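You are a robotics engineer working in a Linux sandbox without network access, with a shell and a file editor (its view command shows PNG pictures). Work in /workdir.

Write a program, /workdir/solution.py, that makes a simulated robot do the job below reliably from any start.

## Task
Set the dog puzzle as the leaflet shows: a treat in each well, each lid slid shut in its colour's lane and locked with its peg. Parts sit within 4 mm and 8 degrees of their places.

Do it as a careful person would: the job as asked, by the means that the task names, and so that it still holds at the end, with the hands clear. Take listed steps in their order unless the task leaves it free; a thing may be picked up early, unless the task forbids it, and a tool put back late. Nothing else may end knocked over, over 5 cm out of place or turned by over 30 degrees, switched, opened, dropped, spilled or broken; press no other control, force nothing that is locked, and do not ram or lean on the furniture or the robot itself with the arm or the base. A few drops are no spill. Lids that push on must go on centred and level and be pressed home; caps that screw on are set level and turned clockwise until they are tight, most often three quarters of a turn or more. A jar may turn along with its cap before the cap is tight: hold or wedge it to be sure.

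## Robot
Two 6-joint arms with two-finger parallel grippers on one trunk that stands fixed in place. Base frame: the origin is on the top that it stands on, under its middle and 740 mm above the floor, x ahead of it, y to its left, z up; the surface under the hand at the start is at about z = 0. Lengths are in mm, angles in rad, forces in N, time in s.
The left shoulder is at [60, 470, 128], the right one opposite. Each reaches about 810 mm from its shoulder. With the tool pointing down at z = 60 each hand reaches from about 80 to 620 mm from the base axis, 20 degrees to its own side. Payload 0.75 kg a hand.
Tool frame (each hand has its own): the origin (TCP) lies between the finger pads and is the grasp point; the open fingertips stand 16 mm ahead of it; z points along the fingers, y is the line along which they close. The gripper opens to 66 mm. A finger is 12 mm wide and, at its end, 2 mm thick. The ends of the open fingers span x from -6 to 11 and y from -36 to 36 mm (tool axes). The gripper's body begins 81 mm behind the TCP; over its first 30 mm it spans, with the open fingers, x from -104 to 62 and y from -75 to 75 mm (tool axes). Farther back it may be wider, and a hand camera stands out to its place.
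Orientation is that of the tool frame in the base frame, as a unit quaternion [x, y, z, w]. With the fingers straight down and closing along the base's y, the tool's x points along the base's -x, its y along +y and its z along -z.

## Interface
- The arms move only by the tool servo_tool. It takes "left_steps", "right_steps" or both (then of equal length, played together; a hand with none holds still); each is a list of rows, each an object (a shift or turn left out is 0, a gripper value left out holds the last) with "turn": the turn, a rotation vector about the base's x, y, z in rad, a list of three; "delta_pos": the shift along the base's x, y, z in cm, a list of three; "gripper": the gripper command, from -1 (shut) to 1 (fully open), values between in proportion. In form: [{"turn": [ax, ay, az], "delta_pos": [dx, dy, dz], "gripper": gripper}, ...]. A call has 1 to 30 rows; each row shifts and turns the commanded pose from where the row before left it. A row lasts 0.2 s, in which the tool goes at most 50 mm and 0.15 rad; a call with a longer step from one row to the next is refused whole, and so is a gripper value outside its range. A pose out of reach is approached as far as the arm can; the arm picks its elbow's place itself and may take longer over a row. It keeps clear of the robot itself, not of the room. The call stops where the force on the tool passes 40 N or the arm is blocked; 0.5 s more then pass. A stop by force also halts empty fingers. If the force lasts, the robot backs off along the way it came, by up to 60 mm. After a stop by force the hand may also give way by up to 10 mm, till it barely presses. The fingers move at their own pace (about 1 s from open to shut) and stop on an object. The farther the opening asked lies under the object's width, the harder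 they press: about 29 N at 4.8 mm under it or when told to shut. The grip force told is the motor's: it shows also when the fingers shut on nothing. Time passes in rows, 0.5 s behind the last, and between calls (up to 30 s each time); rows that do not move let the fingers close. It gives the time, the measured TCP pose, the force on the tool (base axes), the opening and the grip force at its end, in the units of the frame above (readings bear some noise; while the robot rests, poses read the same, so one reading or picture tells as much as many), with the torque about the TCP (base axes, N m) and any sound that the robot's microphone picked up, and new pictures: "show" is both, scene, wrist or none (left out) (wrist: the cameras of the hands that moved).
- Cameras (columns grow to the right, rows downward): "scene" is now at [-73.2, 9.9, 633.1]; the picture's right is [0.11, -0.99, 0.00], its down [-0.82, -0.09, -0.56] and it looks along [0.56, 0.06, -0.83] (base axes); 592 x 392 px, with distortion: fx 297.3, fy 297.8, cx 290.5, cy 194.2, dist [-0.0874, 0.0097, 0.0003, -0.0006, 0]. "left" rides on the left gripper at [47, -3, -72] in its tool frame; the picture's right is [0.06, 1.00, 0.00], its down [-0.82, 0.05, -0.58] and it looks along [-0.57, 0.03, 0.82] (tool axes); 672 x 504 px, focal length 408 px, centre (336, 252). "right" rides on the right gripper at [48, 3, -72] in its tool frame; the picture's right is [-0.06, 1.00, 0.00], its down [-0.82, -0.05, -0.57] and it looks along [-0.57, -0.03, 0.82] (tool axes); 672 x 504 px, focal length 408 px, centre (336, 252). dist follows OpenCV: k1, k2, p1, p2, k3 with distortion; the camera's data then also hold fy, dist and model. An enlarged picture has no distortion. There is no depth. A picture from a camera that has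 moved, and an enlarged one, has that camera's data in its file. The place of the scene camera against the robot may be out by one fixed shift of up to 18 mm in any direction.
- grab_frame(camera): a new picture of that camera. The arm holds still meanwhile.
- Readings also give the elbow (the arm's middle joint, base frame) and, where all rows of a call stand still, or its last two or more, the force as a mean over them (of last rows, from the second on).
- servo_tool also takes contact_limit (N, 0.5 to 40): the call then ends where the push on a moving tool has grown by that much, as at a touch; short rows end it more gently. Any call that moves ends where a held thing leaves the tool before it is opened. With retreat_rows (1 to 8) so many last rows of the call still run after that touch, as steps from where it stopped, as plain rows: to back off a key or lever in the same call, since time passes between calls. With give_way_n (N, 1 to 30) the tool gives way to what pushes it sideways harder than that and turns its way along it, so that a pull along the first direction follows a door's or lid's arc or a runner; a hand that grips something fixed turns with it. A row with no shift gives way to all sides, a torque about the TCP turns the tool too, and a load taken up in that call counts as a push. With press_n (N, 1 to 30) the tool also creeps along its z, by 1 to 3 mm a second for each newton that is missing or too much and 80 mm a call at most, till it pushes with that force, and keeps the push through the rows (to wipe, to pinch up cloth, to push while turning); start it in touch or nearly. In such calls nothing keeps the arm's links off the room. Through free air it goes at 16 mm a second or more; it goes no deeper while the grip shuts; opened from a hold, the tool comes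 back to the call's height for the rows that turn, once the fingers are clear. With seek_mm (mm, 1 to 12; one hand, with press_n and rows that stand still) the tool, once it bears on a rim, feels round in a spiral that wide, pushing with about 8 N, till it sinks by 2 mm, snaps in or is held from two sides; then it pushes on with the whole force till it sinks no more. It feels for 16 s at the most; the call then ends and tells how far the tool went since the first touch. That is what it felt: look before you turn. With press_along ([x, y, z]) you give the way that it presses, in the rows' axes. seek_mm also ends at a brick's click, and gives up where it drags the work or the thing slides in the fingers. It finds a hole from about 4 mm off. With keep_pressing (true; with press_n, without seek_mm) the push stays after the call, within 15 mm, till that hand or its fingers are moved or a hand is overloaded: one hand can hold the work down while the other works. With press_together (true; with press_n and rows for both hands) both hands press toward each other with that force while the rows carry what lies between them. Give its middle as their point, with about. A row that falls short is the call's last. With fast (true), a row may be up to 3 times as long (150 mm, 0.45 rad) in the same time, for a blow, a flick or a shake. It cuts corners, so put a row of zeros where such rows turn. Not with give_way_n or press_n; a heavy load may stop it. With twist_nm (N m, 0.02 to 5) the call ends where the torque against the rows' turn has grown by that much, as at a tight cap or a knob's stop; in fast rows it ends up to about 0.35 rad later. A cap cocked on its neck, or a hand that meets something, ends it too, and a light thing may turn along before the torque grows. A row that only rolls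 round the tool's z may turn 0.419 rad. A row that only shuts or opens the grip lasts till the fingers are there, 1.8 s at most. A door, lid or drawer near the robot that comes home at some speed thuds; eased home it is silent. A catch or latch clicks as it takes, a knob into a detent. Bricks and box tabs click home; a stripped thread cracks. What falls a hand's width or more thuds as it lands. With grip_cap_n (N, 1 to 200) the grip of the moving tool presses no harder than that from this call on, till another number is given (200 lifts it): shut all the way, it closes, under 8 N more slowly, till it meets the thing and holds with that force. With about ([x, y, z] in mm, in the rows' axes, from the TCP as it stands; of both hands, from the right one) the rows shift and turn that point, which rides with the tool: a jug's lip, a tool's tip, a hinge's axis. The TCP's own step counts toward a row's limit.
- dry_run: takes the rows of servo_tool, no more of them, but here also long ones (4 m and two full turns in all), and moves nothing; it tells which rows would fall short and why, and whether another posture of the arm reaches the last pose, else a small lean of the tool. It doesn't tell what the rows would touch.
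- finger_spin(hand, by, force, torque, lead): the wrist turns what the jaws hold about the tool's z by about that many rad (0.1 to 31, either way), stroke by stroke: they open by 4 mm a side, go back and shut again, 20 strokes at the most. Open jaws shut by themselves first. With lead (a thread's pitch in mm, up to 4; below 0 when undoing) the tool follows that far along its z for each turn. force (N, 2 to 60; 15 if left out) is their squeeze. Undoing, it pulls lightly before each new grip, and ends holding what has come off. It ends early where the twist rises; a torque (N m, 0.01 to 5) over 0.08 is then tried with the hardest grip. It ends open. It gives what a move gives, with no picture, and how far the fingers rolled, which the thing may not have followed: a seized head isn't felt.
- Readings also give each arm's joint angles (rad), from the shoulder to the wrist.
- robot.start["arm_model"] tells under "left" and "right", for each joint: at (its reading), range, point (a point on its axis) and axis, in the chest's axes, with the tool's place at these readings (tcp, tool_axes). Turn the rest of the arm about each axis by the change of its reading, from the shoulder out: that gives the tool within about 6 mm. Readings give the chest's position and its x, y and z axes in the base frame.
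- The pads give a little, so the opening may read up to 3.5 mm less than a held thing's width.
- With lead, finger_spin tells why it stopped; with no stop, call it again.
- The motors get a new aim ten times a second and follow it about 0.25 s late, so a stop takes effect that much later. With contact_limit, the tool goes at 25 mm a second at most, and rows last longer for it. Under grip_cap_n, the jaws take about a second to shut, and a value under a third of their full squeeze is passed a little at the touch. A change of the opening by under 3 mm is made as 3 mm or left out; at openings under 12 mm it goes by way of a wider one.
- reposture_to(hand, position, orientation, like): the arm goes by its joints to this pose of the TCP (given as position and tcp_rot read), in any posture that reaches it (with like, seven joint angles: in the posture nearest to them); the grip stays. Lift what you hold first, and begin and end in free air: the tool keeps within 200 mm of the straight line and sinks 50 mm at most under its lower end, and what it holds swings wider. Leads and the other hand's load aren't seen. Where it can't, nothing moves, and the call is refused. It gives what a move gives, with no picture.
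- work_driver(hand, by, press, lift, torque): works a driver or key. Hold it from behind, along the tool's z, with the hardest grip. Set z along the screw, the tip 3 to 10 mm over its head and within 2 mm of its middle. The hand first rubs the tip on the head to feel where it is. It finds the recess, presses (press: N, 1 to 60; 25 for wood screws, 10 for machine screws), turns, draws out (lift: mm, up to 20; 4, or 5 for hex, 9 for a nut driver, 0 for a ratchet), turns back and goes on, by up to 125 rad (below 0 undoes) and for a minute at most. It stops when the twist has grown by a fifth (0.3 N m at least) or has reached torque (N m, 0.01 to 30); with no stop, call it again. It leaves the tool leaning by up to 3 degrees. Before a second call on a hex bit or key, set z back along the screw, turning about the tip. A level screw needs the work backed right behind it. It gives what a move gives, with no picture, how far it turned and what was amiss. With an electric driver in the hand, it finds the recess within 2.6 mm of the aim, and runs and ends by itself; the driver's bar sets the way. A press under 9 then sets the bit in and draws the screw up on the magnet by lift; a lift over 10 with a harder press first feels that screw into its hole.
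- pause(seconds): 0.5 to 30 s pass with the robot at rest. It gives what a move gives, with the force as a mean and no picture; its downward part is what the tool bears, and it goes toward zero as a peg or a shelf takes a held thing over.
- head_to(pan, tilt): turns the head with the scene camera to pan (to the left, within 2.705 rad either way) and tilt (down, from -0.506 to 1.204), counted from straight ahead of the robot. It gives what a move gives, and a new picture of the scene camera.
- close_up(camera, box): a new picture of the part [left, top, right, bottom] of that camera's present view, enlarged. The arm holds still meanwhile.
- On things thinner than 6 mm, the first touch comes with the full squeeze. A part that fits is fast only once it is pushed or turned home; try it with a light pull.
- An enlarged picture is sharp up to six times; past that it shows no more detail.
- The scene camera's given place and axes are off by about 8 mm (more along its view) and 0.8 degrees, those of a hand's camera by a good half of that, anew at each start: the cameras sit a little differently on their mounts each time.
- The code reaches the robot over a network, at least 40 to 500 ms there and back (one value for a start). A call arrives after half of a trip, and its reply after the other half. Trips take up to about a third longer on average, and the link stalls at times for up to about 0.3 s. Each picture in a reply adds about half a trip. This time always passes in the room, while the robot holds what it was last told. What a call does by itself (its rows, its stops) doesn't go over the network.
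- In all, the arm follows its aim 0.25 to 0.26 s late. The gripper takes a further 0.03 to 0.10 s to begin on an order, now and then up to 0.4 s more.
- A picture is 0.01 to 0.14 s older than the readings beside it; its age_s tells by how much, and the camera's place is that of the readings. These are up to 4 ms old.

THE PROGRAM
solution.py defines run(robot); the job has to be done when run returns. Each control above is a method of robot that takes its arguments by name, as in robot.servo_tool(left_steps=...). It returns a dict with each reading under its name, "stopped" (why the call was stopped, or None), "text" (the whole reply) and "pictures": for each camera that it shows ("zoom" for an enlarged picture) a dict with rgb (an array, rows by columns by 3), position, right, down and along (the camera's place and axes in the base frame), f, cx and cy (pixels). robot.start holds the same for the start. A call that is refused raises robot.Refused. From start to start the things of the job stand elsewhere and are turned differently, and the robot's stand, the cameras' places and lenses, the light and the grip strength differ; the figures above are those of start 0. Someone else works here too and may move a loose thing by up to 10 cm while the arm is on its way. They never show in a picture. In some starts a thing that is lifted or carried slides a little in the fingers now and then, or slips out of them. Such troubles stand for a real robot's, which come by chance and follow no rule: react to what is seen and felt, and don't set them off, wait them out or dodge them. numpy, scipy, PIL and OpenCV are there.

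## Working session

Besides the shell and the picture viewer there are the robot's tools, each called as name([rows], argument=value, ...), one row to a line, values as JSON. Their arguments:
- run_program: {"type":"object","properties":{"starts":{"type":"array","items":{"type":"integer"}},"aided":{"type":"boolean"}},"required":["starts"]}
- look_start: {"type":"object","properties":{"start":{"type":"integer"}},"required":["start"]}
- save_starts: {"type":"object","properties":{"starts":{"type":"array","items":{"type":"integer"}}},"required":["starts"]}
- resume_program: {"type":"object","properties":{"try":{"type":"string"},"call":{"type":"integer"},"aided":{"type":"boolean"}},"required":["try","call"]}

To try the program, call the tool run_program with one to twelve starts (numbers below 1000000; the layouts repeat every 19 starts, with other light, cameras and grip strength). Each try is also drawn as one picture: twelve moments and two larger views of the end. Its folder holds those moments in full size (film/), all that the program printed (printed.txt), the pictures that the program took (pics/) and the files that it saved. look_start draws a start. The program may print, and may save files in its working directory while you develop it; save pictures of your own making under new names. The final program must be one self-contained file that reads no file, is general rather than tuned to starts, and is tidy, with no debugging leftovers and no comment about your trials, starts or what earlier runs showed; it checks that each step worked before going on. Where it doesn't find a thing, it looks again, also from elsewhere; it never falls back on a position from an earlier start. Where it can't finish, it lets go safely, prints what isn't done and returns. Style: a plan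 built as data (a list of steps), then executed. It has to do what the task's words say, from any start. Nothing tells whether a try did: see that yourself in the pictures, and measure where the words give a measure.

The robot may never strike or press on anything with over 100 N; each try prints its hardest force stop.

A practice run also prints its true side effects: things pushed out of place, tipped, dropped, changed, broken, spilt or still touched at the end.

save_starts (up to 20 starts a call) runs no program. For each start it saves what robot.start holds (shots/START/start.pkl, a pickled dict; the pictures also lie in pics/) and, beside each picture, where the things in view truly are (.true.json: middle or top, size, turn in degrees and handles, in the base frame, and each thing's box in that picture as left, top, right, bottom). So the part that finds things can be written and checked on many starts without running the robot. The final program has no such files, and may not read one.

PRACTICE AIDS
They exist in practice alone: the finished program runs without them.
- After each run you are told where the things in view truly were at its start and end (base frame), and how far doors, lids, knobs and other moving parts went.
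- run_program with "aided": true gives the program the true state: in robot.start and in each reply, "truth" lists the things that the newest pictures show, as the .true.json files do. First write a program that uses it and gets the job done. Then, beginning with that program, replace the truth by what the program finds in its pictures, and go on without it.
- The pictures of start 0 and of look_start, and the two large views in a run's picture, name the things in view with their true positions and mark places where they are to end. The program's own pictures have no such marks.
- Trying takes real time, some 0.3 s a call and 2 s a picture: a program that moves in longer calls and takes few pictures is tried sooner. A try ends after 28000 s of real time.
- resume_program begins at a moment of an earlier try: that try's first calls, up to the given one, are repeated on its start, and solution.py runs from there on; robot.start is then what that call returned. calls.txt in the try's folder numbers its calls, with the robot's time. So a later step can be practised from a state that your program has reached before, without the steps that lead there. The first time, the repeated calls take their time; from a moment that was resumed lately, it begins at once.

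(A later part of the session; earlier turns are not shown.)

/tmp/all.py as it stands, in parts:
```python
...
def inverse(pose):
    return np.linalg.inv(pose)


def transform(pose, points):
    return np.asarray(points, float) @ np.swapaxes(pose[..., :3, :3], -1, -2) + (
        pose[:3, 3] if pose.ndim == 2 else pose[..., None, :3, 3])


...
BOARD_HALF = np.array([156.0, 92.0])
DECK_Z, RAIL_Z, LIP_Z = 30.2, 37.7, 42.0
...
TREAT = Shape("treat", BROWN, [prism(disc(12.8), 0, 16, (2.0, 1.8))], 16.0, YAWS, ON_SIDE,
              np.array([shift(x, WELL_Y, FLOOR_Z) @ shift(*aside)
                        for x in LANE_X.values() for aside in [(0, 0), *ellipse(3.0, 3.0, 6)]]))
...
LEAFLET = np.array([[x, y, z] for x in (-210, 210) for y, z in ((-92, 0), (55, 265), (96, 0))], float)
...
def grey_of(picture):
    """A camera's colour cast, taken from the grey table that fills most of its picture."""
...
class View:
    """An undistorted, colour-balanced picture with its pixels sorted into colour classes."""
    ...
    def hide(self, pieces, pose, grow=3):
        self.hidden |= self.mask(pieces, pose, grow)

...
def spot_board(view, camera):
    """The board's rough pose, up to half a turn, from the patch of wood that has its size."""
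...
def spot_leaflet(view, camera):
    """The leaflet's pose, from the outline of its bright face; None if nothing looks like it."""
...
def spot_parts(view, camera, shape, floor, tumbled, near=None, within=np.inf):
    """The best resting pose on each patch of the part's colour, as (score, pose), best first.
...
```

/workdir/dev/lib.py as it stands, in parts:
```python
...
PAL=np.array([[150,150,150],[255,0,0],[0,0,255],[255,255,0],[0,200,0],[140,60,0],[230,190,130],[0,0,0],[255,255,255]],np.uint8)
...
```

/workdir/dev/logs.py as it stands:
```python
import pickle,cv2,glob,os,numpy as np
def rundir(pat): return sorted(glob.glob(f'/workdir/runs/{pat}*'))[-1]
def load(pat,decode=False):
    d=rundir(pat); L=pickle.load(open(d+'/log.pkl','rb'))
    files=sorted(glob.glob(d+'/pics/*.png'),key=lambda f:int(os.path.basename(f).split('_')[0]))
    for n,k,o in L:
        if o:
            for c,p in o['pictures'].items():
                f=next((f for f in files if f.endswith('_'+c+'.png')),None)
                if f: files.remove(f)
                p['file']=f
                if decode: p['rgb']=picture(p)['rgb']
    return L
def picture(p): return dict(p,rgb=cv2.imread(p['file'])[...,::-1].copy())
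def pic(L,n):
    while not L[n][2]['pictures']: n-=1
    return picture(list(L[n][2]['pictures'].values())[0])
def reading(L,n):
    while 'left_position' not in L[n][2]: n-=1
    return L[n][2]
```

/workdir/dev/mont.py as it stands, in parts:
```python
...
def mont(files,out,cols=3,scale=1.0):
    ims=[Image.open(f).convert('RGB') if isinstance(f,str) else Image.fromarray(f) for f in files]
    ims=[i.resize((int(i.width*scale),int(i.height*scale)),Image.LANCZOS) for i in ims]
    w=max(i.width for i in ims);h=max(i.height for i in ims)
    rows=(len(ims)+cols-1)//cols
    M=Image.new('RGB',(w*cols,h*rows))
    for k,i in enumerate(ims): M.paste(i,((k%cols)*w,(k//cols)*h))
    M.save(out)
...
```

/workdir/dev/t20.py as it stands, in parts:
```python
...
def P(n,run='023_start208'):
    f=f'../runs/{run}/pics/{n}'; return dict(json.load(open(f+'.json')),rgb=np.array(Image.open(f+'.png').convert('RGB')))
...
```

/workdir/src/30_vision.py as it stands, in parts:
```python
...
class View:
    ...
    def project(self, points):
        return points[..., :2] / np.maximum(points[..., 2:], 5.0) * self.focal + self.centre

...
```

```bash
cd /workdir && cat src/35_finding.py; sed -n 1,167p src/20_models.py
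```

```text
# ---------------------------------------------------------------- finding things

def on_table(point):
    return -200 < point[0] < 740 and abs(point[1]) < 610


def spot_board(view, camera):
    """The board's rough pose, up to half a turn, from the patch of wood that has its size."""
    cell, origin = 4.0, np.array([-200.0, -700.0])
    cells = grid(np.arange(260), np.arange(350))
    pixels = view.project(transform(inverse(camera), np.c_[cells * cell + origin, np.full(len(cells), DECK_Z)]))
    labels, shown = view.lookup(view.labels, pixels), view.shows(pixels)
    wood = np.where(np.isin(labels, (WOOD, BROWN)), 1, np.where(labels == OTHER, -1, 0)) * shown
    wood, best = wood.reshape(260, 350).astype(np.float32), (0.3, None)
    offsets = grid(*[np.arange(-55, 56) * cell] * 2)
    for yaw in np.arange(0, 180, 5) * DEG:
        outside = (np.abs(offsets @ turn(2, yaw)[:2, :2]) - BOARD_HALF).max(1).reshape(111, 111)
        template = (outside < 0) / (outside < 0).sum() - ((outside > 12) & (outside < 36)) / 3000
        scores = cv2.filter2D(wood, -1, template.astype(np.float32), borderType=cv2.BORDER_CONSTANT)
        if scores.max() > best[0]:
            middle = np.array(np.unravel_index(scores.argmax(), scores.shape)) * cell + origin
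            best = scores.max(), shift(*middle) @ turn(2, yaw)
    return best[1]


def spot_leaflet(view, camera):
    """The leaflet's pose, from the outline of its bright face; None if nothing looks like it."""
    light = cv2.GaussianBlur(np.log(view.image.min(2) + 30), (0, 0), 1.2)
    foot, top = LEAFLET[0], LEAFLET[1]
    outline = [(foot * [u, 1, 1], unit(top - foot)) for u in np.linspace(-0.95, 0.95, 14)]
    outline += [((foot + v * (top - foot)) * [u, 1, 1], u * X) for u in (-1, 1) for v in np.linspace(0.04, 0.6, 7)]
    points, inward = np.array(outline).transpose(1, 0, 2)

    def score(places, depth):
        poses = inverse(camera) @ shift(places[:, 0], places[:, 1]) @ turn(2, places[:, 2])
        inner, outer = (view.project(transform(poses, points + side * depth * inward)) for side in (1, -1))
        steps = np.clip(view.lookup(light, inner) - view.lookup(light, outer), -0.2, 0.3)
        return (steps * view.shows(inner) * view.shows(outer) * (view.lookup(view.labels, outer) != DARK)).mean(1)

    places = grid(np.arange(400, 860, 12), np.arange(-450, 451, 15), np.arange(-120, -59, 4) * DEG)
    best = places[score(places, 12).argmax()]
    places = best + grid(np.arange(-14, 15, 2), np.arange(-15, 16, 3), np.arange(-4, 5) * DEG)
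    scores = score(places, 6)
    best = places[scores.argmax()]
    return shift(*best[:2]) @ turn(2, best[2]) if scores.max() > 0.08 else None


def match_silhouette(view, camera, shape, box, poses):
    """Slides the silhouette of each pose over a box of the picture; gives (score, pose) for each."""
    sight = inverse(camera)
    outlines = [view.polygons(shape.pieces, sight @ pose) for pose in poses]
    size = max(np.ptp(np.vstack(polygons), axis=0).max() for polygons in outlines)
    scale, side = 40 / size, 52
    corner = box[:2] - 0.8 * side / scale
    own = view.labels == shape.colour
    evidence = np.dstack([own, view.labels == OTHER]) & (view.hidden == 0)[..., None]
    evidence = cv2.blur(evidence.astype(np.float32), (max(1, round(1 / scale)),) * 2)
    evidence = cv2.warpAffine(evidence, np.c_[np.eye(2), -corner] * scale, (box[2:] * scale + 1.6 * side).astype(int))
    matches = []
    for pose, polygons in zip(poses, outlines):
        middle = (np.vstack(polygons).min(0) + np.vstack(polygons).max(0)) / 2
        inside = np.zeros((side, side), np.uint8)
        for polygon in polygons:
            fill(inside, (polygon - middle) * scale + side / 2)
        rim = cv2.dilate(inside, np.ones((9, 9), np.uint8)) - cv2.dilate(inside, np.ones((3, 3), np.uint8))
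        template = (np.dstack([inside - 1.5 * rim, -0.7 * inside]) / inside.sum()).astype(np.float32)
        _, score, _, place = cv2.minMaxLoc(cv2.matchTemplate(evidence, template, cv2.TM_CCORR))
        centre = transform(pose, shape.middle)
        pixel = view.project(transform(sight, centre)) + (np.array(place) + side / 2) / scale + corner - middle
        matches.append((score, shift(*view.on_level(camera, pixel, centre[2]) - centre) @ pose))
    return matches


def spot_parts(view, camera, shape, floor, tumbled, near=None, within=np.inf):
    """The best resting pose on each patch of the part's colour, as (score, pose), best first.

    floor(point) tells the height of what a part would rest on there.
    """
    own = ((view.labels == shape.colour) & (view.hidden == 0)).astype(np.uint8)
    _, _, stats, centroids = cv2.connectedComponentsWithStats(cv2.morphologyEx(own, cv2.MORPH_CLOSE, np.ones((3, 3))))
    rests, found = shape.rests(tumbled), []
    for (*box, area), centroid in zip(stats[1:], centroids[1:]):
        options = []
        for level in {floor(view.on_level(camera, centroid, z + shape.height / 2)) for z in (0, DECK_Z)}:
            point = view.on_level(camera, centroid, level + shape.height / 2)
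            scale = transform(inverse(camera), point)[2] / view.focal
            if (not 100 < area * scale**2 < 12000 or scale * view.focal < 50 or not on_table(point)
                    or (near is not None and norm(point[:2] - near[:2]) > within)):
                continue
            for _ in range(2):
                matches = match_silhouette(view, camera, shape, np.array(box), shift(*point[:2], level) @ rests)
                score, pose = max(((score - 0.05 * (tilt(pose) > 0.1), pose) for score, pose in matches), key=first)
                point = transform(pose, shape.middle)
            (left, top), (right, bottom) = np.maximum(centroid + np.array([[-45], [45]]) / scale, 0).astype(int)
            crowding = np.clip(own[top:bottom, left:right].sum() / area - 1.3, 0, 1) * (shape.kind != "treat")
            options.append((score - 0.35 * crowding - 0.3 * (abs(floor(point) - level) > 15), pose))
        found += sorted(options, key=first)[-1:]
    return sorted(found, key=first, reverse=True)


# ---------------------------------------------------------------- the things

OTHER, RED, BLUE, YELLOW, GREEN, BROWN, WOOD, DARK, GLARE = range(9)
COLOUR_NAMES = {RED: "red", BLUE: "blue", YELLOW: "yellow", GREEN: "green"}

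# The board's frame lies under its middle: x runs across the lanes, y from the dots to the wells.
LANE_X = {RED: -112.5, BLUE: -37.5, YELLOW: 37.5, GREEN: 112.5}
LANE_SLIPS = shift(75.0 * np.array([0, -1, 1, -2, 2, -3, 3]))      # shifts of the board by whole lanes
BOARD_HALF = np.array([156.0, 92.0])
DECK_Z, RAIL_Z, LIP_Z = 30.2, 37.7, 42.0
LANE_HALF, GAP_HALF = 26.3, 20.1
DOT_Y, RAIL_Y, HOLE_Y, LIP_Y, WELL_Y, WALL_Y = -78.0, -74.0, -0.95, 21.9, 48.1, 80.0
DOT_RADIUS, WELL_RADIUS = 7.85, 18.95
FLOOR_Z = 10.0              # of the wells and the holes
LID_SHUT_Y, LID_LAID_Y = 50.0, -20.0


def ellipse(a, b, count=32):
    angles = np.arange(count) * 2 * np.pi / count
    return np.c_[a * np.cos(angles), b * np.sin(angles)]


def peg_section(colour, grow=0.0):
    """The outline of a peg as it stands in the board, grown by a margin."""
    if colour == RED:
        return ellipse(12.05 + grow, 12.05 + grow)
    if colour == GREEN:
        return ellipse(15.5 + grow, 8.65 + grow)
    sides, across, start = (4, 11.0, np.pi / 4) if colour == BLUE else (6, 11.55, np.pi / 6)
    angles = start + np.arange(sides) * 2 * np.pi / sides
    return np.c_[np.cos(angles), np.sin(angles)] * (across + grow) / np.cos(np.pi / sides)


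def plate_section(grow=0.0):
    x, y, cut = 25.0 + grow, 30.0 + grow, 3.9
    quarter = np.array([[x, y - cut], [x - cut, y]])
    return np.vstack([quarter * signs for signs in grid([1, -1], [1, -1])])


def prism(section, low, high, bevels):
    """The corners of an upright convex piece with bevelled lower and upper rims."""
    levels = [(low, -bevels[0]), (low + bevels[0], 0.0), (high - bevels[1], 0.0), (high, -bevels[1])]
    return np.vstack([np.pad(section(grow), ((0, 0), (0, 1)), constant_values=z) for z, grow in levels])


def disc(radius):
    return lambda grow: ellipse(radius + grow, radius + grow)


@dataclass(eq=False)
class Shape:
    """A part as a union of convex pieces; its frame lies in the middle of its underside."""
    kind: str
    colour: int
    pieces: list
    height: float
    symmetry: int           # equal positions per full turn
    tumbles: list           # the turns that lay it on another side
    seats: np.ndarray       # where the board can hold it, in the board's frame

    @property
    def corners(self):
        return np.vstack(self.pieces)

    @property
    def middle(self):
        return np.array([0, 0, self.height / 2])

    @property
    def width(self):
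        """Across its narrowest side, where the fingers take it."""
        return np.ptp(self.pieces[-1][:, :2], axis=0).min()

    @property
    def ends(self):
        """The motions that leave it looking the same, with either end up."""
        return [np.eye(4)] if self.kind == "lid" else [np.eye(4), about(self.middle, turn(0, np.pi))]

    def __str__(self):
        return f"{COLOUR_NAMES.get(self.colour, 'dog')} {self.kind}"

    def rests(self, tumbled):
        """Poses in which it can rest on a level top, with its middle over the origin."""
        turns = [turn(2, yaw) for yaw in np.arange(0, 360 / self.symmetry, 15) * DEG]
        if tumbled:
            turns += [turn(2, yaw) @ side for side in self.tumbles
                      for yaw in np.arange(0, 360 if self.kind == "lid" else 180, 15) * DEG]
        poses = [pose @ shift(*-self.middle) for pose in turns]
        return [shift(z=-transform(pose, self.corners)[:, 2].min()) @ pose for pose in poses]


YAWS = 24                   # headings tried per full turn; a round part has that many equal positions
PLATE_HEIGHT, KNOB_RADIUS = 6.6, 10.8
ON_SIDE = [turn(1, 90 * DEG)]
TREAT = Shape("treat", BROWN, [prism(disc(12.8), 0, 16, (2.0, 1.8))], 16.0, YAWS, ON_SIDE,
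              np.array([shift(x, WELL_Y, FLOOR_Z) @ shift(*aside)
                        for x in LANE_X.values() for aside in [(0, 0), *ellipse(3.0, 3.0, 6)]]))
LIDS = {colour: Shape("lid", colour, [prism(plate_section, 0, PLATE_HEIGHT, (0.8, 0.9)),
                                      prism(disc(KNOB_RADIUS), PLATE_HEIGHT, 31, (0.0, 2.0))], 31.0, 2,
                      [turn(1, 121 * DEG), turn(0, 129 * DEG), turn(1, 180 * DEG)],
                      shift(x, np.arange(LID_SHUT_Y, -45, -5), DECK_Z))
        for colour, x in LANE_X.items()}
PEGS = {colour: Shape("peg", colour, [prism(lambda grow, c=colour: peg_section(c, grow), 0, 52, (1.8, 1.8))],
                      52.0, symmetry, [turn(0, 90 * DEG)] if colour == GREEN else ON_SIDE,
                      shift(LANE_X[colour], HOLE_Y, np.arange(FLOOR_Z, DECK_Z, 5)))
        for colour, symmetry in {RED: YAWS, BLUE: 4, YELLOW: 6, GREEN: 2}.items()}

# The leaflet's frame lies under its middle: x runs along it, y to its back.
LEAFLET = np.array([[x, y, z] for x in (-210, 210) for y, z in ((-92, 0), (55, 265), (96, 0))], float)

HOLE, RIM, RAIL, DOT = range(4)


class BoardModel:
    """Points along the board's edges, and the boxes that can hide them."""

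    def __init__(self):
        self.samples, boxes = [], [[[-BOARD_HALF[0], WALL_Y, DECK_Z], [*BOARD_HALF, LIP_Z]]]
        for colour, x in LANE_X.items():
            self.ring(peg_section(colour, 0.42) + [x, HOLE_Y], DECK_Z, HOLE, 3.0)
            self.ring(ellipse(WELL_RADIUS, WELL_RADIUS) + [x, WELL_Y], DECK_Z, HOLE, 4.0)
            self.ring(ellipse(DOT_RADIUS, DOT_RADIUS, 16) + [x, DOT_Y], DECK_Z, DOT + colour - RED, 3.0)
            self.line([x - GAP_HALF, WALL_Y, LIP_Z], [x + GAP_HALF, WALL_Y, LIP_Z], RAIL)
        lanes, (right, back) = np.array(list(LANE_X.values())), BOARD_HALF
        for half, low, high, front, rear in ((LANE_HALF, DECK_Z, RAIL_Z, RAIL_Y, LIP_Y),
                                             (GAP_HALF, RAIL_Z, LIP_Z, LIP_Y, WALL_Y)):
            for a, b in zip(np.r_[-right, lanes + half], np.r_[lanes - half, right]):
                self.line([a, rear, high], [a, front, high], RIM if a == -right else RAIL)
                self.line([a, front, high], [b, front, high], RAIL)
                self.line([b, front, high], [b, rear, high], RIM if b == right else RAIL)
                boxes.append([[a, front, low], [b, WALL_Y, high]])
        self.line([right, back, LIP_Z], [-right, back, LIP_Z], RIM)
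        self.line([6 - right, -back - 0.2, DECK_Z], [right - 6, -back - 0.2, DECK_Z], RIM)
        self.points, self.tangents, self.kinds = (np.concatenate(column) for column in zip(*self.samples))
        self.boxes = np.array(boxes)

    def line(self, start, end, kind, spacing=6.0):
        run = np.subtract(end, start)
        count = max(1, round(norm(run) / spacing))
        self.samples.append((start + (np.arange(count)[:, None] + 0.5) / count * run,
                             np.tile(unit(run), (count, 1)), np.full(count, kind)))

    def ring(self, outline, z, kind, spacing):
        for start, end in zip(outline, np.roll(outline, -1, 0)):
            self.line(np.r_[start, z], np.r_[end, z], kind, spacing)

    def hides(self, points, pose):
        """Which points of the board's frame it hides from a camera in whose frame it lies at pose."""
        rays = inverse(pose)[:3, 3] - points
        rays[np.abs(rays) < 1e-6] = 1e-6
        enter = (self.boxes[None, :, 0] + 0.05 - points[:, None]) / rays[:, None]
        leave = (self.boxes[None, :, 1] - 0.05 - points[:, None]) / rays[:, None]
        boxed = np.maximum(enter, leave).min(2) > np.maximum(np.minimum(enter, leave).max(2), 0)
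        exits = (points + rays * (DECK_Z - points[:, 2:]) / rays[:, 2:])[:, :2]
        through_well = norm(exits[:, None] - grid(list(LANE_X.values()), [WELL_Y])).min(1) < WELL_RADIUS
        return boxed.any(1) | ((points[:, 2] < DECK_Z - 1.5) & (np.abs(exits) < BOARD_HALF).all(1) & ~through_well)

    def outline(self, view, pose):
        """The edge points that a camera sees when the board lies at pose in its frame."""
        seen = ~self.hides(self.points, pose)
        return self.points[seen], self.tangents[seen], self.kinds[seen]


BOARD = BoardModel()
BOARD_CORNERS = grid(*zip([*-BOARD_HALF, 0], [*BOARD_HALF, LIP_Z]))
```

```bash
cd /workdir && cat dev/t27.py; cat dev/lib.py; cat dev/t20.py | head -30; grep -n "def hide" -A12 src/30_vision.py; cat dev/t_scene.py | head -50
```

```text
from t20 import *
run='039_start528'; g=grey_of(P('000_scene',run)); print('grey',g)
board=shift(409,5)@turn(2,84*DEG)
floor=lambda p: DECK_Z+4 if (np.abs(transform(inverse(board),p)[:2])<BOARD_HALF).all() else 0.0
ims=[]
for n in ('046_scene','133_scene','210_scene'):
    v=View(P(n,run),g); cam=v.read
    lf=spot_leaflet(v,cam); v.hide([LEAFLET],inverse(cam)@lf,0)
    print(n,[('%.2f'%s,p[:3,3].round().astype(int).tolist()) for s,p in spot_parts(v,cam,TREAT,floor,False) if s>0.15][:8])
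ims=[cv2.resize(np.clip(v.image,0,255).astype(np.uint8)[100:230,230:470],None,fx=2.5,fy=2.5),cv2.resize(PAL[v.labels][100:230,230:470],None,fx=2.5,fy=2.5,interpolation=0)]
gr=grey_of(P('005_right',run)) if 0 else grey_of(P('000_right',run))
for n in ('119_right','121_right','127_right'):
    v=View(P(n,run),gr); ims+=[np.clip(v.image,0,255).astype(np.uint8)[:260,36:636],PAL[v.labels][:260,36:636]]
mont(ims,'m.png',2,0.85)
import sys,glob,types,numpy as np
sys.path.insert(0,'/workdir/dev')
from logs import load,pic,picture,rundir,reading
from mont import mont
exec(compile(''.join(open(f).read() for f in sorted(glob.glob('/workdir/src/*.py'))),'/tmp/all.py','exec'))
open('/tmp/all.py','w').write(''.join(open(f).read() for f in sorted(glob.glob('/workdir/src/*.py'))))
np.set_printoptions(precision=2,suppress=True,linewidth=200)
def truth_pose(t): return shift(*t['centre'][:2],t['foot_top_z'][0])@turn(2,t['yaw']*DEG)
def find(o,n): 
    r=[t for t in o['truth'] if n in t['name']];return r[0] if r else None
def draw(view,outline,pose,im=None,col=(0,255,0)):
    im=np.clip(view.image,0,255).astype(np.uint8).copy() if im is None else im
    P=outline(view,pose)[0];px=view.project(transform(pose,P))
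    for u,k in zip(px,view.shows(px)):
        if np.abs(u).max()<3000: cv2.circle(im,tuple(np.rint(u).astype(int).tolist()),1,col if k else (255,0,255),-1)
    return im
PAL=np.array([[150,150,150],[255,0,0],[0,0,255],[255,255,0],[0,200,0],[140,60,0],[230,190,130],[0,0,0],[255,255,255]],np.uint8)
NAMES={'red sl':LIDS[RED],'blue sl':LIDS[BLUE],'yellow sl':LIDS[YELLOW],'green sl':LIDS[GREEN],'round':PEGS[RED],'square':PEGS[BLUE],'six':PEGS[YELLOW],'oval':PEGS[GREEN],'dog treat':TREAT}
from lib import *
import pickle,json
from PIL import Image
st=pickle.load(open('../shots/208/start.pkl','rb'))
class R: start=st
def P(n,run='023_start208'):
    f=f'../runs/{run}/pics/{n}'; return dict(json.load(open(f+'.json')),rgb=np.array(Image.open(f+'.png').convert('RGB')))
if __name__=='__main__':
  ims=[]
  for side,names in (('left',['004_left']),('right',['000_right','005_right','007_right','010_right'])):
    arm=Arm(R,side)
    for n in names:
        p=P(n); g=grey_of(p); v=View(p,g); f=fit_fingers(v,arm.eye,arm.opening)
        d=to_vector(inverse(arm.eye)@inverse(f.pose))
        print(n,g,arm.opening,f.matched,f.expected,d[:3]/DEG,d[3:])
        im=np.clip(v.image,0,255).astype(np.uint8).copy()
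        for pose,c in ((inverse(arm.eye),(255,0,0)),(f.pose,(0,255,0))):
            for poly in v.polygons(finger_pieces(arm.opening),pose): cv2.polylines(im,[poly.astype(np.int32)],True,c,1)
        if n[:3] in('004','005'): ims+=[im[130:400],PAL[v.labels][130:400]]
  mont(ims,'m.png',2,1.0)
98:    def hide(self, pieces, pose, grow=3):
99-        self.hidden |= self.mask(pieces, pose, grow)
100-
101-    def edges(self, pose, points, tangents):
102-        """Pixels, pixel tangents and outward normals of model edge points."""
103-        pixels = self.project(transform(pose, points))
104-        along = unit(self.project(transform(pose, points + 0.1 * tangents)) - pixels)
105-        return pixels, along, along[:, ::-1] * [-1, 1]
106-
107-    def find_edges(self, pixels, along, normals, radius, rate):
108-        """Looks along each normal for the best step in colour; gives its offset and whether there is one.
109-
110-        rate(steps, inner, outer) weighs each candidate by its step and the colours on its two sides.
from lib import *
import pickle,json,time
names={'red sl':LIDS[RED],'blue sl':LIDS[BLUE],'yellow sl':LIDS[YELLOW],'green sl':LIDS[GREEN],'round':PEGS[RED],'square':PEGS[BLUE],'six':PEGS[YELLOW],'oval':PEGS[GREEN],'dog treat':TREAT}
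for i in range(19):
    st=pickle.load(open(f'../shots/{i}/start.pkl','rb'));tr={'truth':json.load(open(glob.glob(f'../shots/{i}/pics/*scene.true.json')[0]))}
    if isinstance(tr['truth'],dict): tr['truth']=list(tr['truth'].values())[-1]
    p=st['pictures']['scene'];v=View(p,grey_of(p));C=v.read;t0=time.time()
    B=spot_board(v,C);Bt=truth_pose(find(tr,'board'));t1=time.time()
    s=f"{i} board {(B-Bt)[:2,3].round()} {wrap(2*(heading(B)-heading(Bt)))/2/DEG:.0f}"
    Lf=spot_leaflet(v,C);t=find(tr,'leaflet');t2=time.time()
    if t and Lf is not None: s+=f" leaf {(Lf-truth_pose(t))[:2,3].round()} {(heading(Lf)-heading(truth_pose(t)))/DEG:.0f}"
    else: s+=f' leaf {Lf is not None} {t is not None}'
    if Lf is not None: v.hide([LEAFLET],inverse(C)@Lf,1)
    for n,sh in names.items():
        T=[truth_pose(t) for t in tr['truth'] if n in t['name']]
        if sh is TREAT: v.hide([BOARD_CORNERS],inverse(C)@B,3)
        F=spot_parts(v,C,sh,lambda p:0,True)
        s+=' | '+n[:3]
        for sc,P in F[:(5 if sh is TREAT else 2)]:
            d=min([norm((P-t)[:2,3]) for t in T],default=999)
            if d<45: s+=f" {sc:.2f}"+('L' if tilt(P)>.1 else '')
            elif sc>.2: s+=f" ({sc:.2f})"
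        if sh.kind=='lid' and F and F[0][0]>.3: v.hide(sh.pieces,inverse(C)@F[0][1],1)
    print(s,'%.1f %.1f %.1f'%(t1-t0,t2-t1,time.time()-t2))
```

```bash
cd /workdir/dev && cat > t29.py <<'EOF'
# treat scores in scene pictures over many runs: real (near dish) vs phantoms
from t20 import *
import os,re
real,ph=[],[]
for d in sorted(glob.glob('../runs/035_*')+glob.glob('../runs/039_*')+glob.glob('../runs/031_*')+glob.glob('../runs/041_*')):
    run=os.path.basename(d)
    sc=sorted(f[:-4] for f in os.listdir(d+'/pics') if f.endswith('scene.png'))
    if len(sc)<4: print(run,'few'); continue
    g=grey_of(P('000_scene',run)); v=View(P(sc[min(4,len(sc)-1)],run),g); cam=v.read
    lf=spot_leaflet(v,cam)
    if lf is not None: v.hide([LEAFLET],inverse(cam)@lf,0)
    b=spot_board(v,cam)
    if b is None: continue
    floor=lambda p: DECK_Z+4 if (np.abs(transform(inverse(b),p)[:2])<BOARD_HALF).all() else 0.0
    F=[(s,p) for s,p in spot_parts(v,cam,TREAT,floor,False) if s>0.25]
    print(run[4:],' '.join('%.2f%s'%(s,'B' if (np.abs(transform(inverse(b),p[:3,3])[:2])<BOARD_HALF+35).all() else '') for s,p in F[:8]))
EOF
python t29.py 2>&1 | tail -40
```

```text
start500 0.91 0.90 0.89 0.89 0.29B
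start501 0.93 0.93 0.92 0.92 0.30B
start502 0.93 0.91 0.91 0.91 0.26B
start503 0.68 0.67 0.67 0.64 0.36B
start504 0.65 0.63 0.60 0.57 0.29B
start505 0.52 0.52 0.50 0.47
start506 0.80 0.69 0.67 0.61 0.31B
start507 0.82 0.81 0.74 0.74 0.30B
start508 0.89 0.87 0.85 0.85 0.29B
start509 0.84 0.83 0.83 0.83 0.36B
start510 0.83 0.74 0.71 0.67 0.35B
start511 0.57 0.56 0.49 0.47 0.29B
start512 0.90 0.89 0.87 0.84
start513 0.79 0.79 0.77 0.70 0.31B
start514 0.81 0.80 0.78 0.74 0.27B
start515 0.80 0.75 0.74 0.74 0.29B
start516 0.90 0.85 0.83 0.80 0.29B
start517 0.59 0.59 0.52 0.45 0.32B
start518 0.89 0.85 0.81 0.80 0.28B
start519 0.57 0.56 0.55 0.54 0.26B
start520 0.82 0.78 0.75 0.72 0.28B
start521 0.34 0.30 0.28B 0.26
start522 0.79 0.77 0.74 0.69 0.33B
start523 0.63 0.60 0.59 0.53
start524 0.88 0.87 0.85 0.85 0.25B
start525 0.69 0.63 0.57 0.56 0.27B
start526 0.81 0.77 0.73 0.70 0.29B
start527 0.48 0.44 0.35 0.30 0.27B
start528 0.68 0.58 0.56 0.45 0.40B
start529 0.88 0.86 0.84 0.84 0.41B
start530 0.87 0.86 0.85 0.80 0.31B
start531 0.89 0.87 0.86 0.82 0.27B
start532 0.90 0.88 0.84 0.81 0.30B
start533 0.83 0.81 0.79 0.76 0.30B
start534 0.87 0.85 0.85 0.75 0.27B
start535 0.88 0.85 0.85 0.80 0.26B
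start528 0.63 0.63 0.62 0.49 0.46B
```

```bash
cd /workdir/dev && cat > t30.py <<'EOF'
from t20 import *
import os
ims=[]
for run in ['035_start521','039_start527','031_start505','035_start517','039_start528','031_start500']:
    d='../runs/'+run
    sc=sorted(f[:-4] for f in os.listdir(d+'/pics') if f.endswith('scene.png'))
    g=grey_of(P('000_scene',run)); v=View(P(sc[min(4,len(sc)-1)],run),g); cam=v.read
    lf=spot_leaflet(v,cam)
    if lf is not None: v.hide([LEAFLET],inverse(cam)@lf,0)
    b=spot_board(v,cam)
    floor=lambda p: DECK_Z+4 if (np.abs(transform(inverse(b),p)[:2])<BOARD_HALF).all() else 0.0
    F=[(s,p) for s,p in spot_parts(v,cam,TREAT,floor,False) if s>0.25 and not (np.abs(transform(inverse(b),p[:3,3])[:2])<BOARD_HALF+35).all()]
    c=np.mean([p[:3,3] for s,p in F[:4]],0); u=v.project(transform(inverse(cam),c)).astype(int)
    box=(slice(max(u[1]-30,0),max(u[1]-30,0)+60),slice(max(u[0]-40,0),max(u[0]-40,0)+80))
    print(run,sc,c.round(),g)
    ims+=[cv2.resize(np.clip(v.image,0,255).astype(np.uint8)[box],(320,240),interpolation=0),cv2.resize(PAL[v.labels][box],(320,240),interpolation=0)]
mont(ims,'m.png',4,1.0)
EOF
python t30.py; sed -n 1,97p ../src/30_vision.py
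```

```text
035_start521 ['000_scene', '006_scene', '008_scene', '039_scene', '041_scene', '042_scene', '043_scene', '302_scene', '304_scene'] [ 378. -355.    0.] [1.04 1.01 0.95]
039_start527 ['000_scene', '006_scene', '008_scene', '045_scene', '047_scene'] [ 264. -325.    0.] [1.   1.01 0.99]
031_start505 ['000_scene', '006_scene', '008_scene', '041_scene', '043_scene'] [ 373. -347.    0.] [1.01 1.01 0.98]
035_start517 ['000_scene', '006_scene', '008_scene', '042_scene', '044_scene'] [ 307. -270.    0.] [0.96 0.99 1.05]
039_start528 ['000_scene', '007_scene', '009_scene', '044_scene', '046_scene', '131_scene', '133_scene', '134_scene', '136_scene', '137_scene', '139_scene', '140_scene', '142_scene', '208_scene', '210_scene', '211_scene', '213_scene', '214_scene', '216_scene', '217_scene', '219_scene', '220_scene', '222_scene', '223_scene', '225_scene', '226_scene', '228_scene', '229_scene', '231_scene', '232_scene', '234_scene', '235_scene', '237_scene', '238_scene', '240_scene', '241_scene', '243_scene', '244_scene', '246_scene', '247_scene', '249_scene'] [ 365. -334.    0.] [0.95 0.99 1.06]
031_start500 ['000_scene', '006_scene', '008_scene', '041_scene', '043_scene'] [ 225. -307.    0.] [1.11 1.01 0.89]
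# ---------------------------------------------------------------- pictures

# Colour classes after grey balance, as ranges of hue in degrees, each with its least saturation.
HUES = {RED: [(-20, 11, 0.33)], BROWN: [(11, 26, 0.33)], WOOD: [(26, 50, 0.25)],
        YELLOW: [(39.5, 68, 0.48), (35.5, 68, 0.7)], GREEN: [(75, 145, 0.25)], BLUE: [(200, 240, 0.27)]}
# The paints' shares of red, green and blue.
PAINTS = {RED: (0.58, 0.22, 0.20), BLUE: (0.21, 0.30, 0.49), YELLOW: (0.47, 0.39, 0.14), GREEN: (0.31, 0.45, 0.24),
          BROWN: (0.51, 0.31, 0.18)}


def likeness(image, colours):
    """How well the pixels suit each of these colour classes: from 0 to 1, and one half on its border."""
    hue, saturation, value = np.moveaxis(cv2.cvtColor(image, cv2.COLOR_RGB2HSV), -1, 0)
    hue, chroma = (hue + 60) % 360 - 60, saturation * value

    def margin(low, high, least):
        return np.min([(hue - low) / 12, (high - hue) / 12, (saturation - least) / 0.3, (chroma - 16) / 20], 0)

    return [np.clip(0.5 + np.max([margin(*span) for span in HUES[colour]], 0), 0, 1) for colour in colours]


def classify(image):
    value = np.maximum(np.maximum(image[..., 0], image[..., 1]), image[..., 2])
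    labels = np.select([value < 62, value > 205], [DARK, GLARE], OTHER).astype(np.uint8)
    for colour, suits in zip(HUES, likeness(image, HUES)):
        labels[suits > 0.5] = colour
    return labels


def grey_of(picture):
    """A camera's colour cast, taken from the grey table that fills most of its picture."""
    height, width = picture["rgb"].shape[:2]
    pixels = picture["rgb"][height // 8:-height // 8:2, width // 5:-width // 5:2].reshape(-1, 3).astype(float)
    tint = pixels / np.maximum(pixels.mean(1, keepdims=True), 1)
    lit, grey = (pixels.max(1) > 60) & (pixels.max(1) < 200), np.ones(3)
    for tolerance in (0.17, 0.08):
        near = lit & (np.abs(tint - grey).max(1) < tolerance)
        if near.sum() > 300:
            grey = np.median(tint[near], 0)
    return grey


def fill(mask, polygon):
    cv2.fillConvexPoly(mask, np.rint(polygon * 8).astype(np.int32), 1, shift=3)


class View:
    """An undistorted, colour-balanced picture with its pixels sorted into colour classes."""

    def __init__(self, picture, grey):
        rgb = np.asarray(picture["rgb"], np.float32)
        self.focal, self.centre = picture["f"], np.array([picture["cx"], picture["cy"]]) - 0.5
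        if np.any(picture.get("dist", 0)):
            lens = np.array([[self.focal, 0, self.centre[0]], [0, picture["fy"], self.centre[1]], [0, 0, 1]])
            ideal = lens.copy()
            ideal[1, 1] = self.focal
            rgb = cv2.undistort(rgb, lens, np.asarray(picture["dist"], float), None, ideal)
        self.size = np.array(rgb.shape[1::-1])
        self.read = shift(*picture["position"])
        self.read[:3, :3] = Rotation.from_matrix(np.c_[picture["right"], picture["down"], picture["along"]]).as_matrix()
        self.image = cv2.GaussianBlur(rgb / grey.astype(np.float32), (0, 0), 0.7)
        self.labels = classify(self.image)
        self.hidden = np.zeros(self.labels.shape, np.uint8)
        self.board = None           # the board's pose before the camera, where it may hide parts
        self.contrast = None

    def project(self, points):
        return points[..., :2] / np.maximum(points[..., 2:], 5.0) * self.focal + self.centre

    def ray(self, pixels):
        flat = (np.asarray(pixels, float) - self.centre) / self.focal
        return np.concatenate([flat, np.ones(flat.shape[:-1] + (1,))], -1)

    def on_level(self, camera, pixels, height):
        """Where the pixels' rays meet a level plane, for a camera at this pose."""
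        rays = self.ray(pixels) @ camera[:3, :3].T
        return camera[:3, 3] + rays * ((height - camera[2, 3]) / np.minimum(rays[..., 2], -0.05))[..., None]

    def lookup(self, layer, pixels):
        index = np.clip(np.rint(pixels).astype(int), 0, self.size - 1)
        return layer[index[..., 1], index[..., 0]]

    def shows(self, pixels, margin=4):
        return ((pixels > margin) & (pixels < self.size - margin - 1)).all(-1) & (self.lookup(self.hidden, pixels) == 0)

    def polygons(self, pieces, pose):
        """The silhouette of each convex piece that lies in front of the camera."""
        placed = [transform(pose, piece) for piece in pieces]
        return [cv2.convexHull(self.project(piece).astype(np.float32))[:, 0]
                for piece in placed if piece[:, 2].max() > 20]

    def mask(self, pieces, pose, grow=0):
        mask = np.zeros(self.labels.shape, np.uint8)
        for polygon in self.polygons(pieces, pose):
            fill(mask, polygon)
        return cv2.dilate(mask, np.ones((2 * grow + 1,) * 2, np.uint8)) if grow else mask
```

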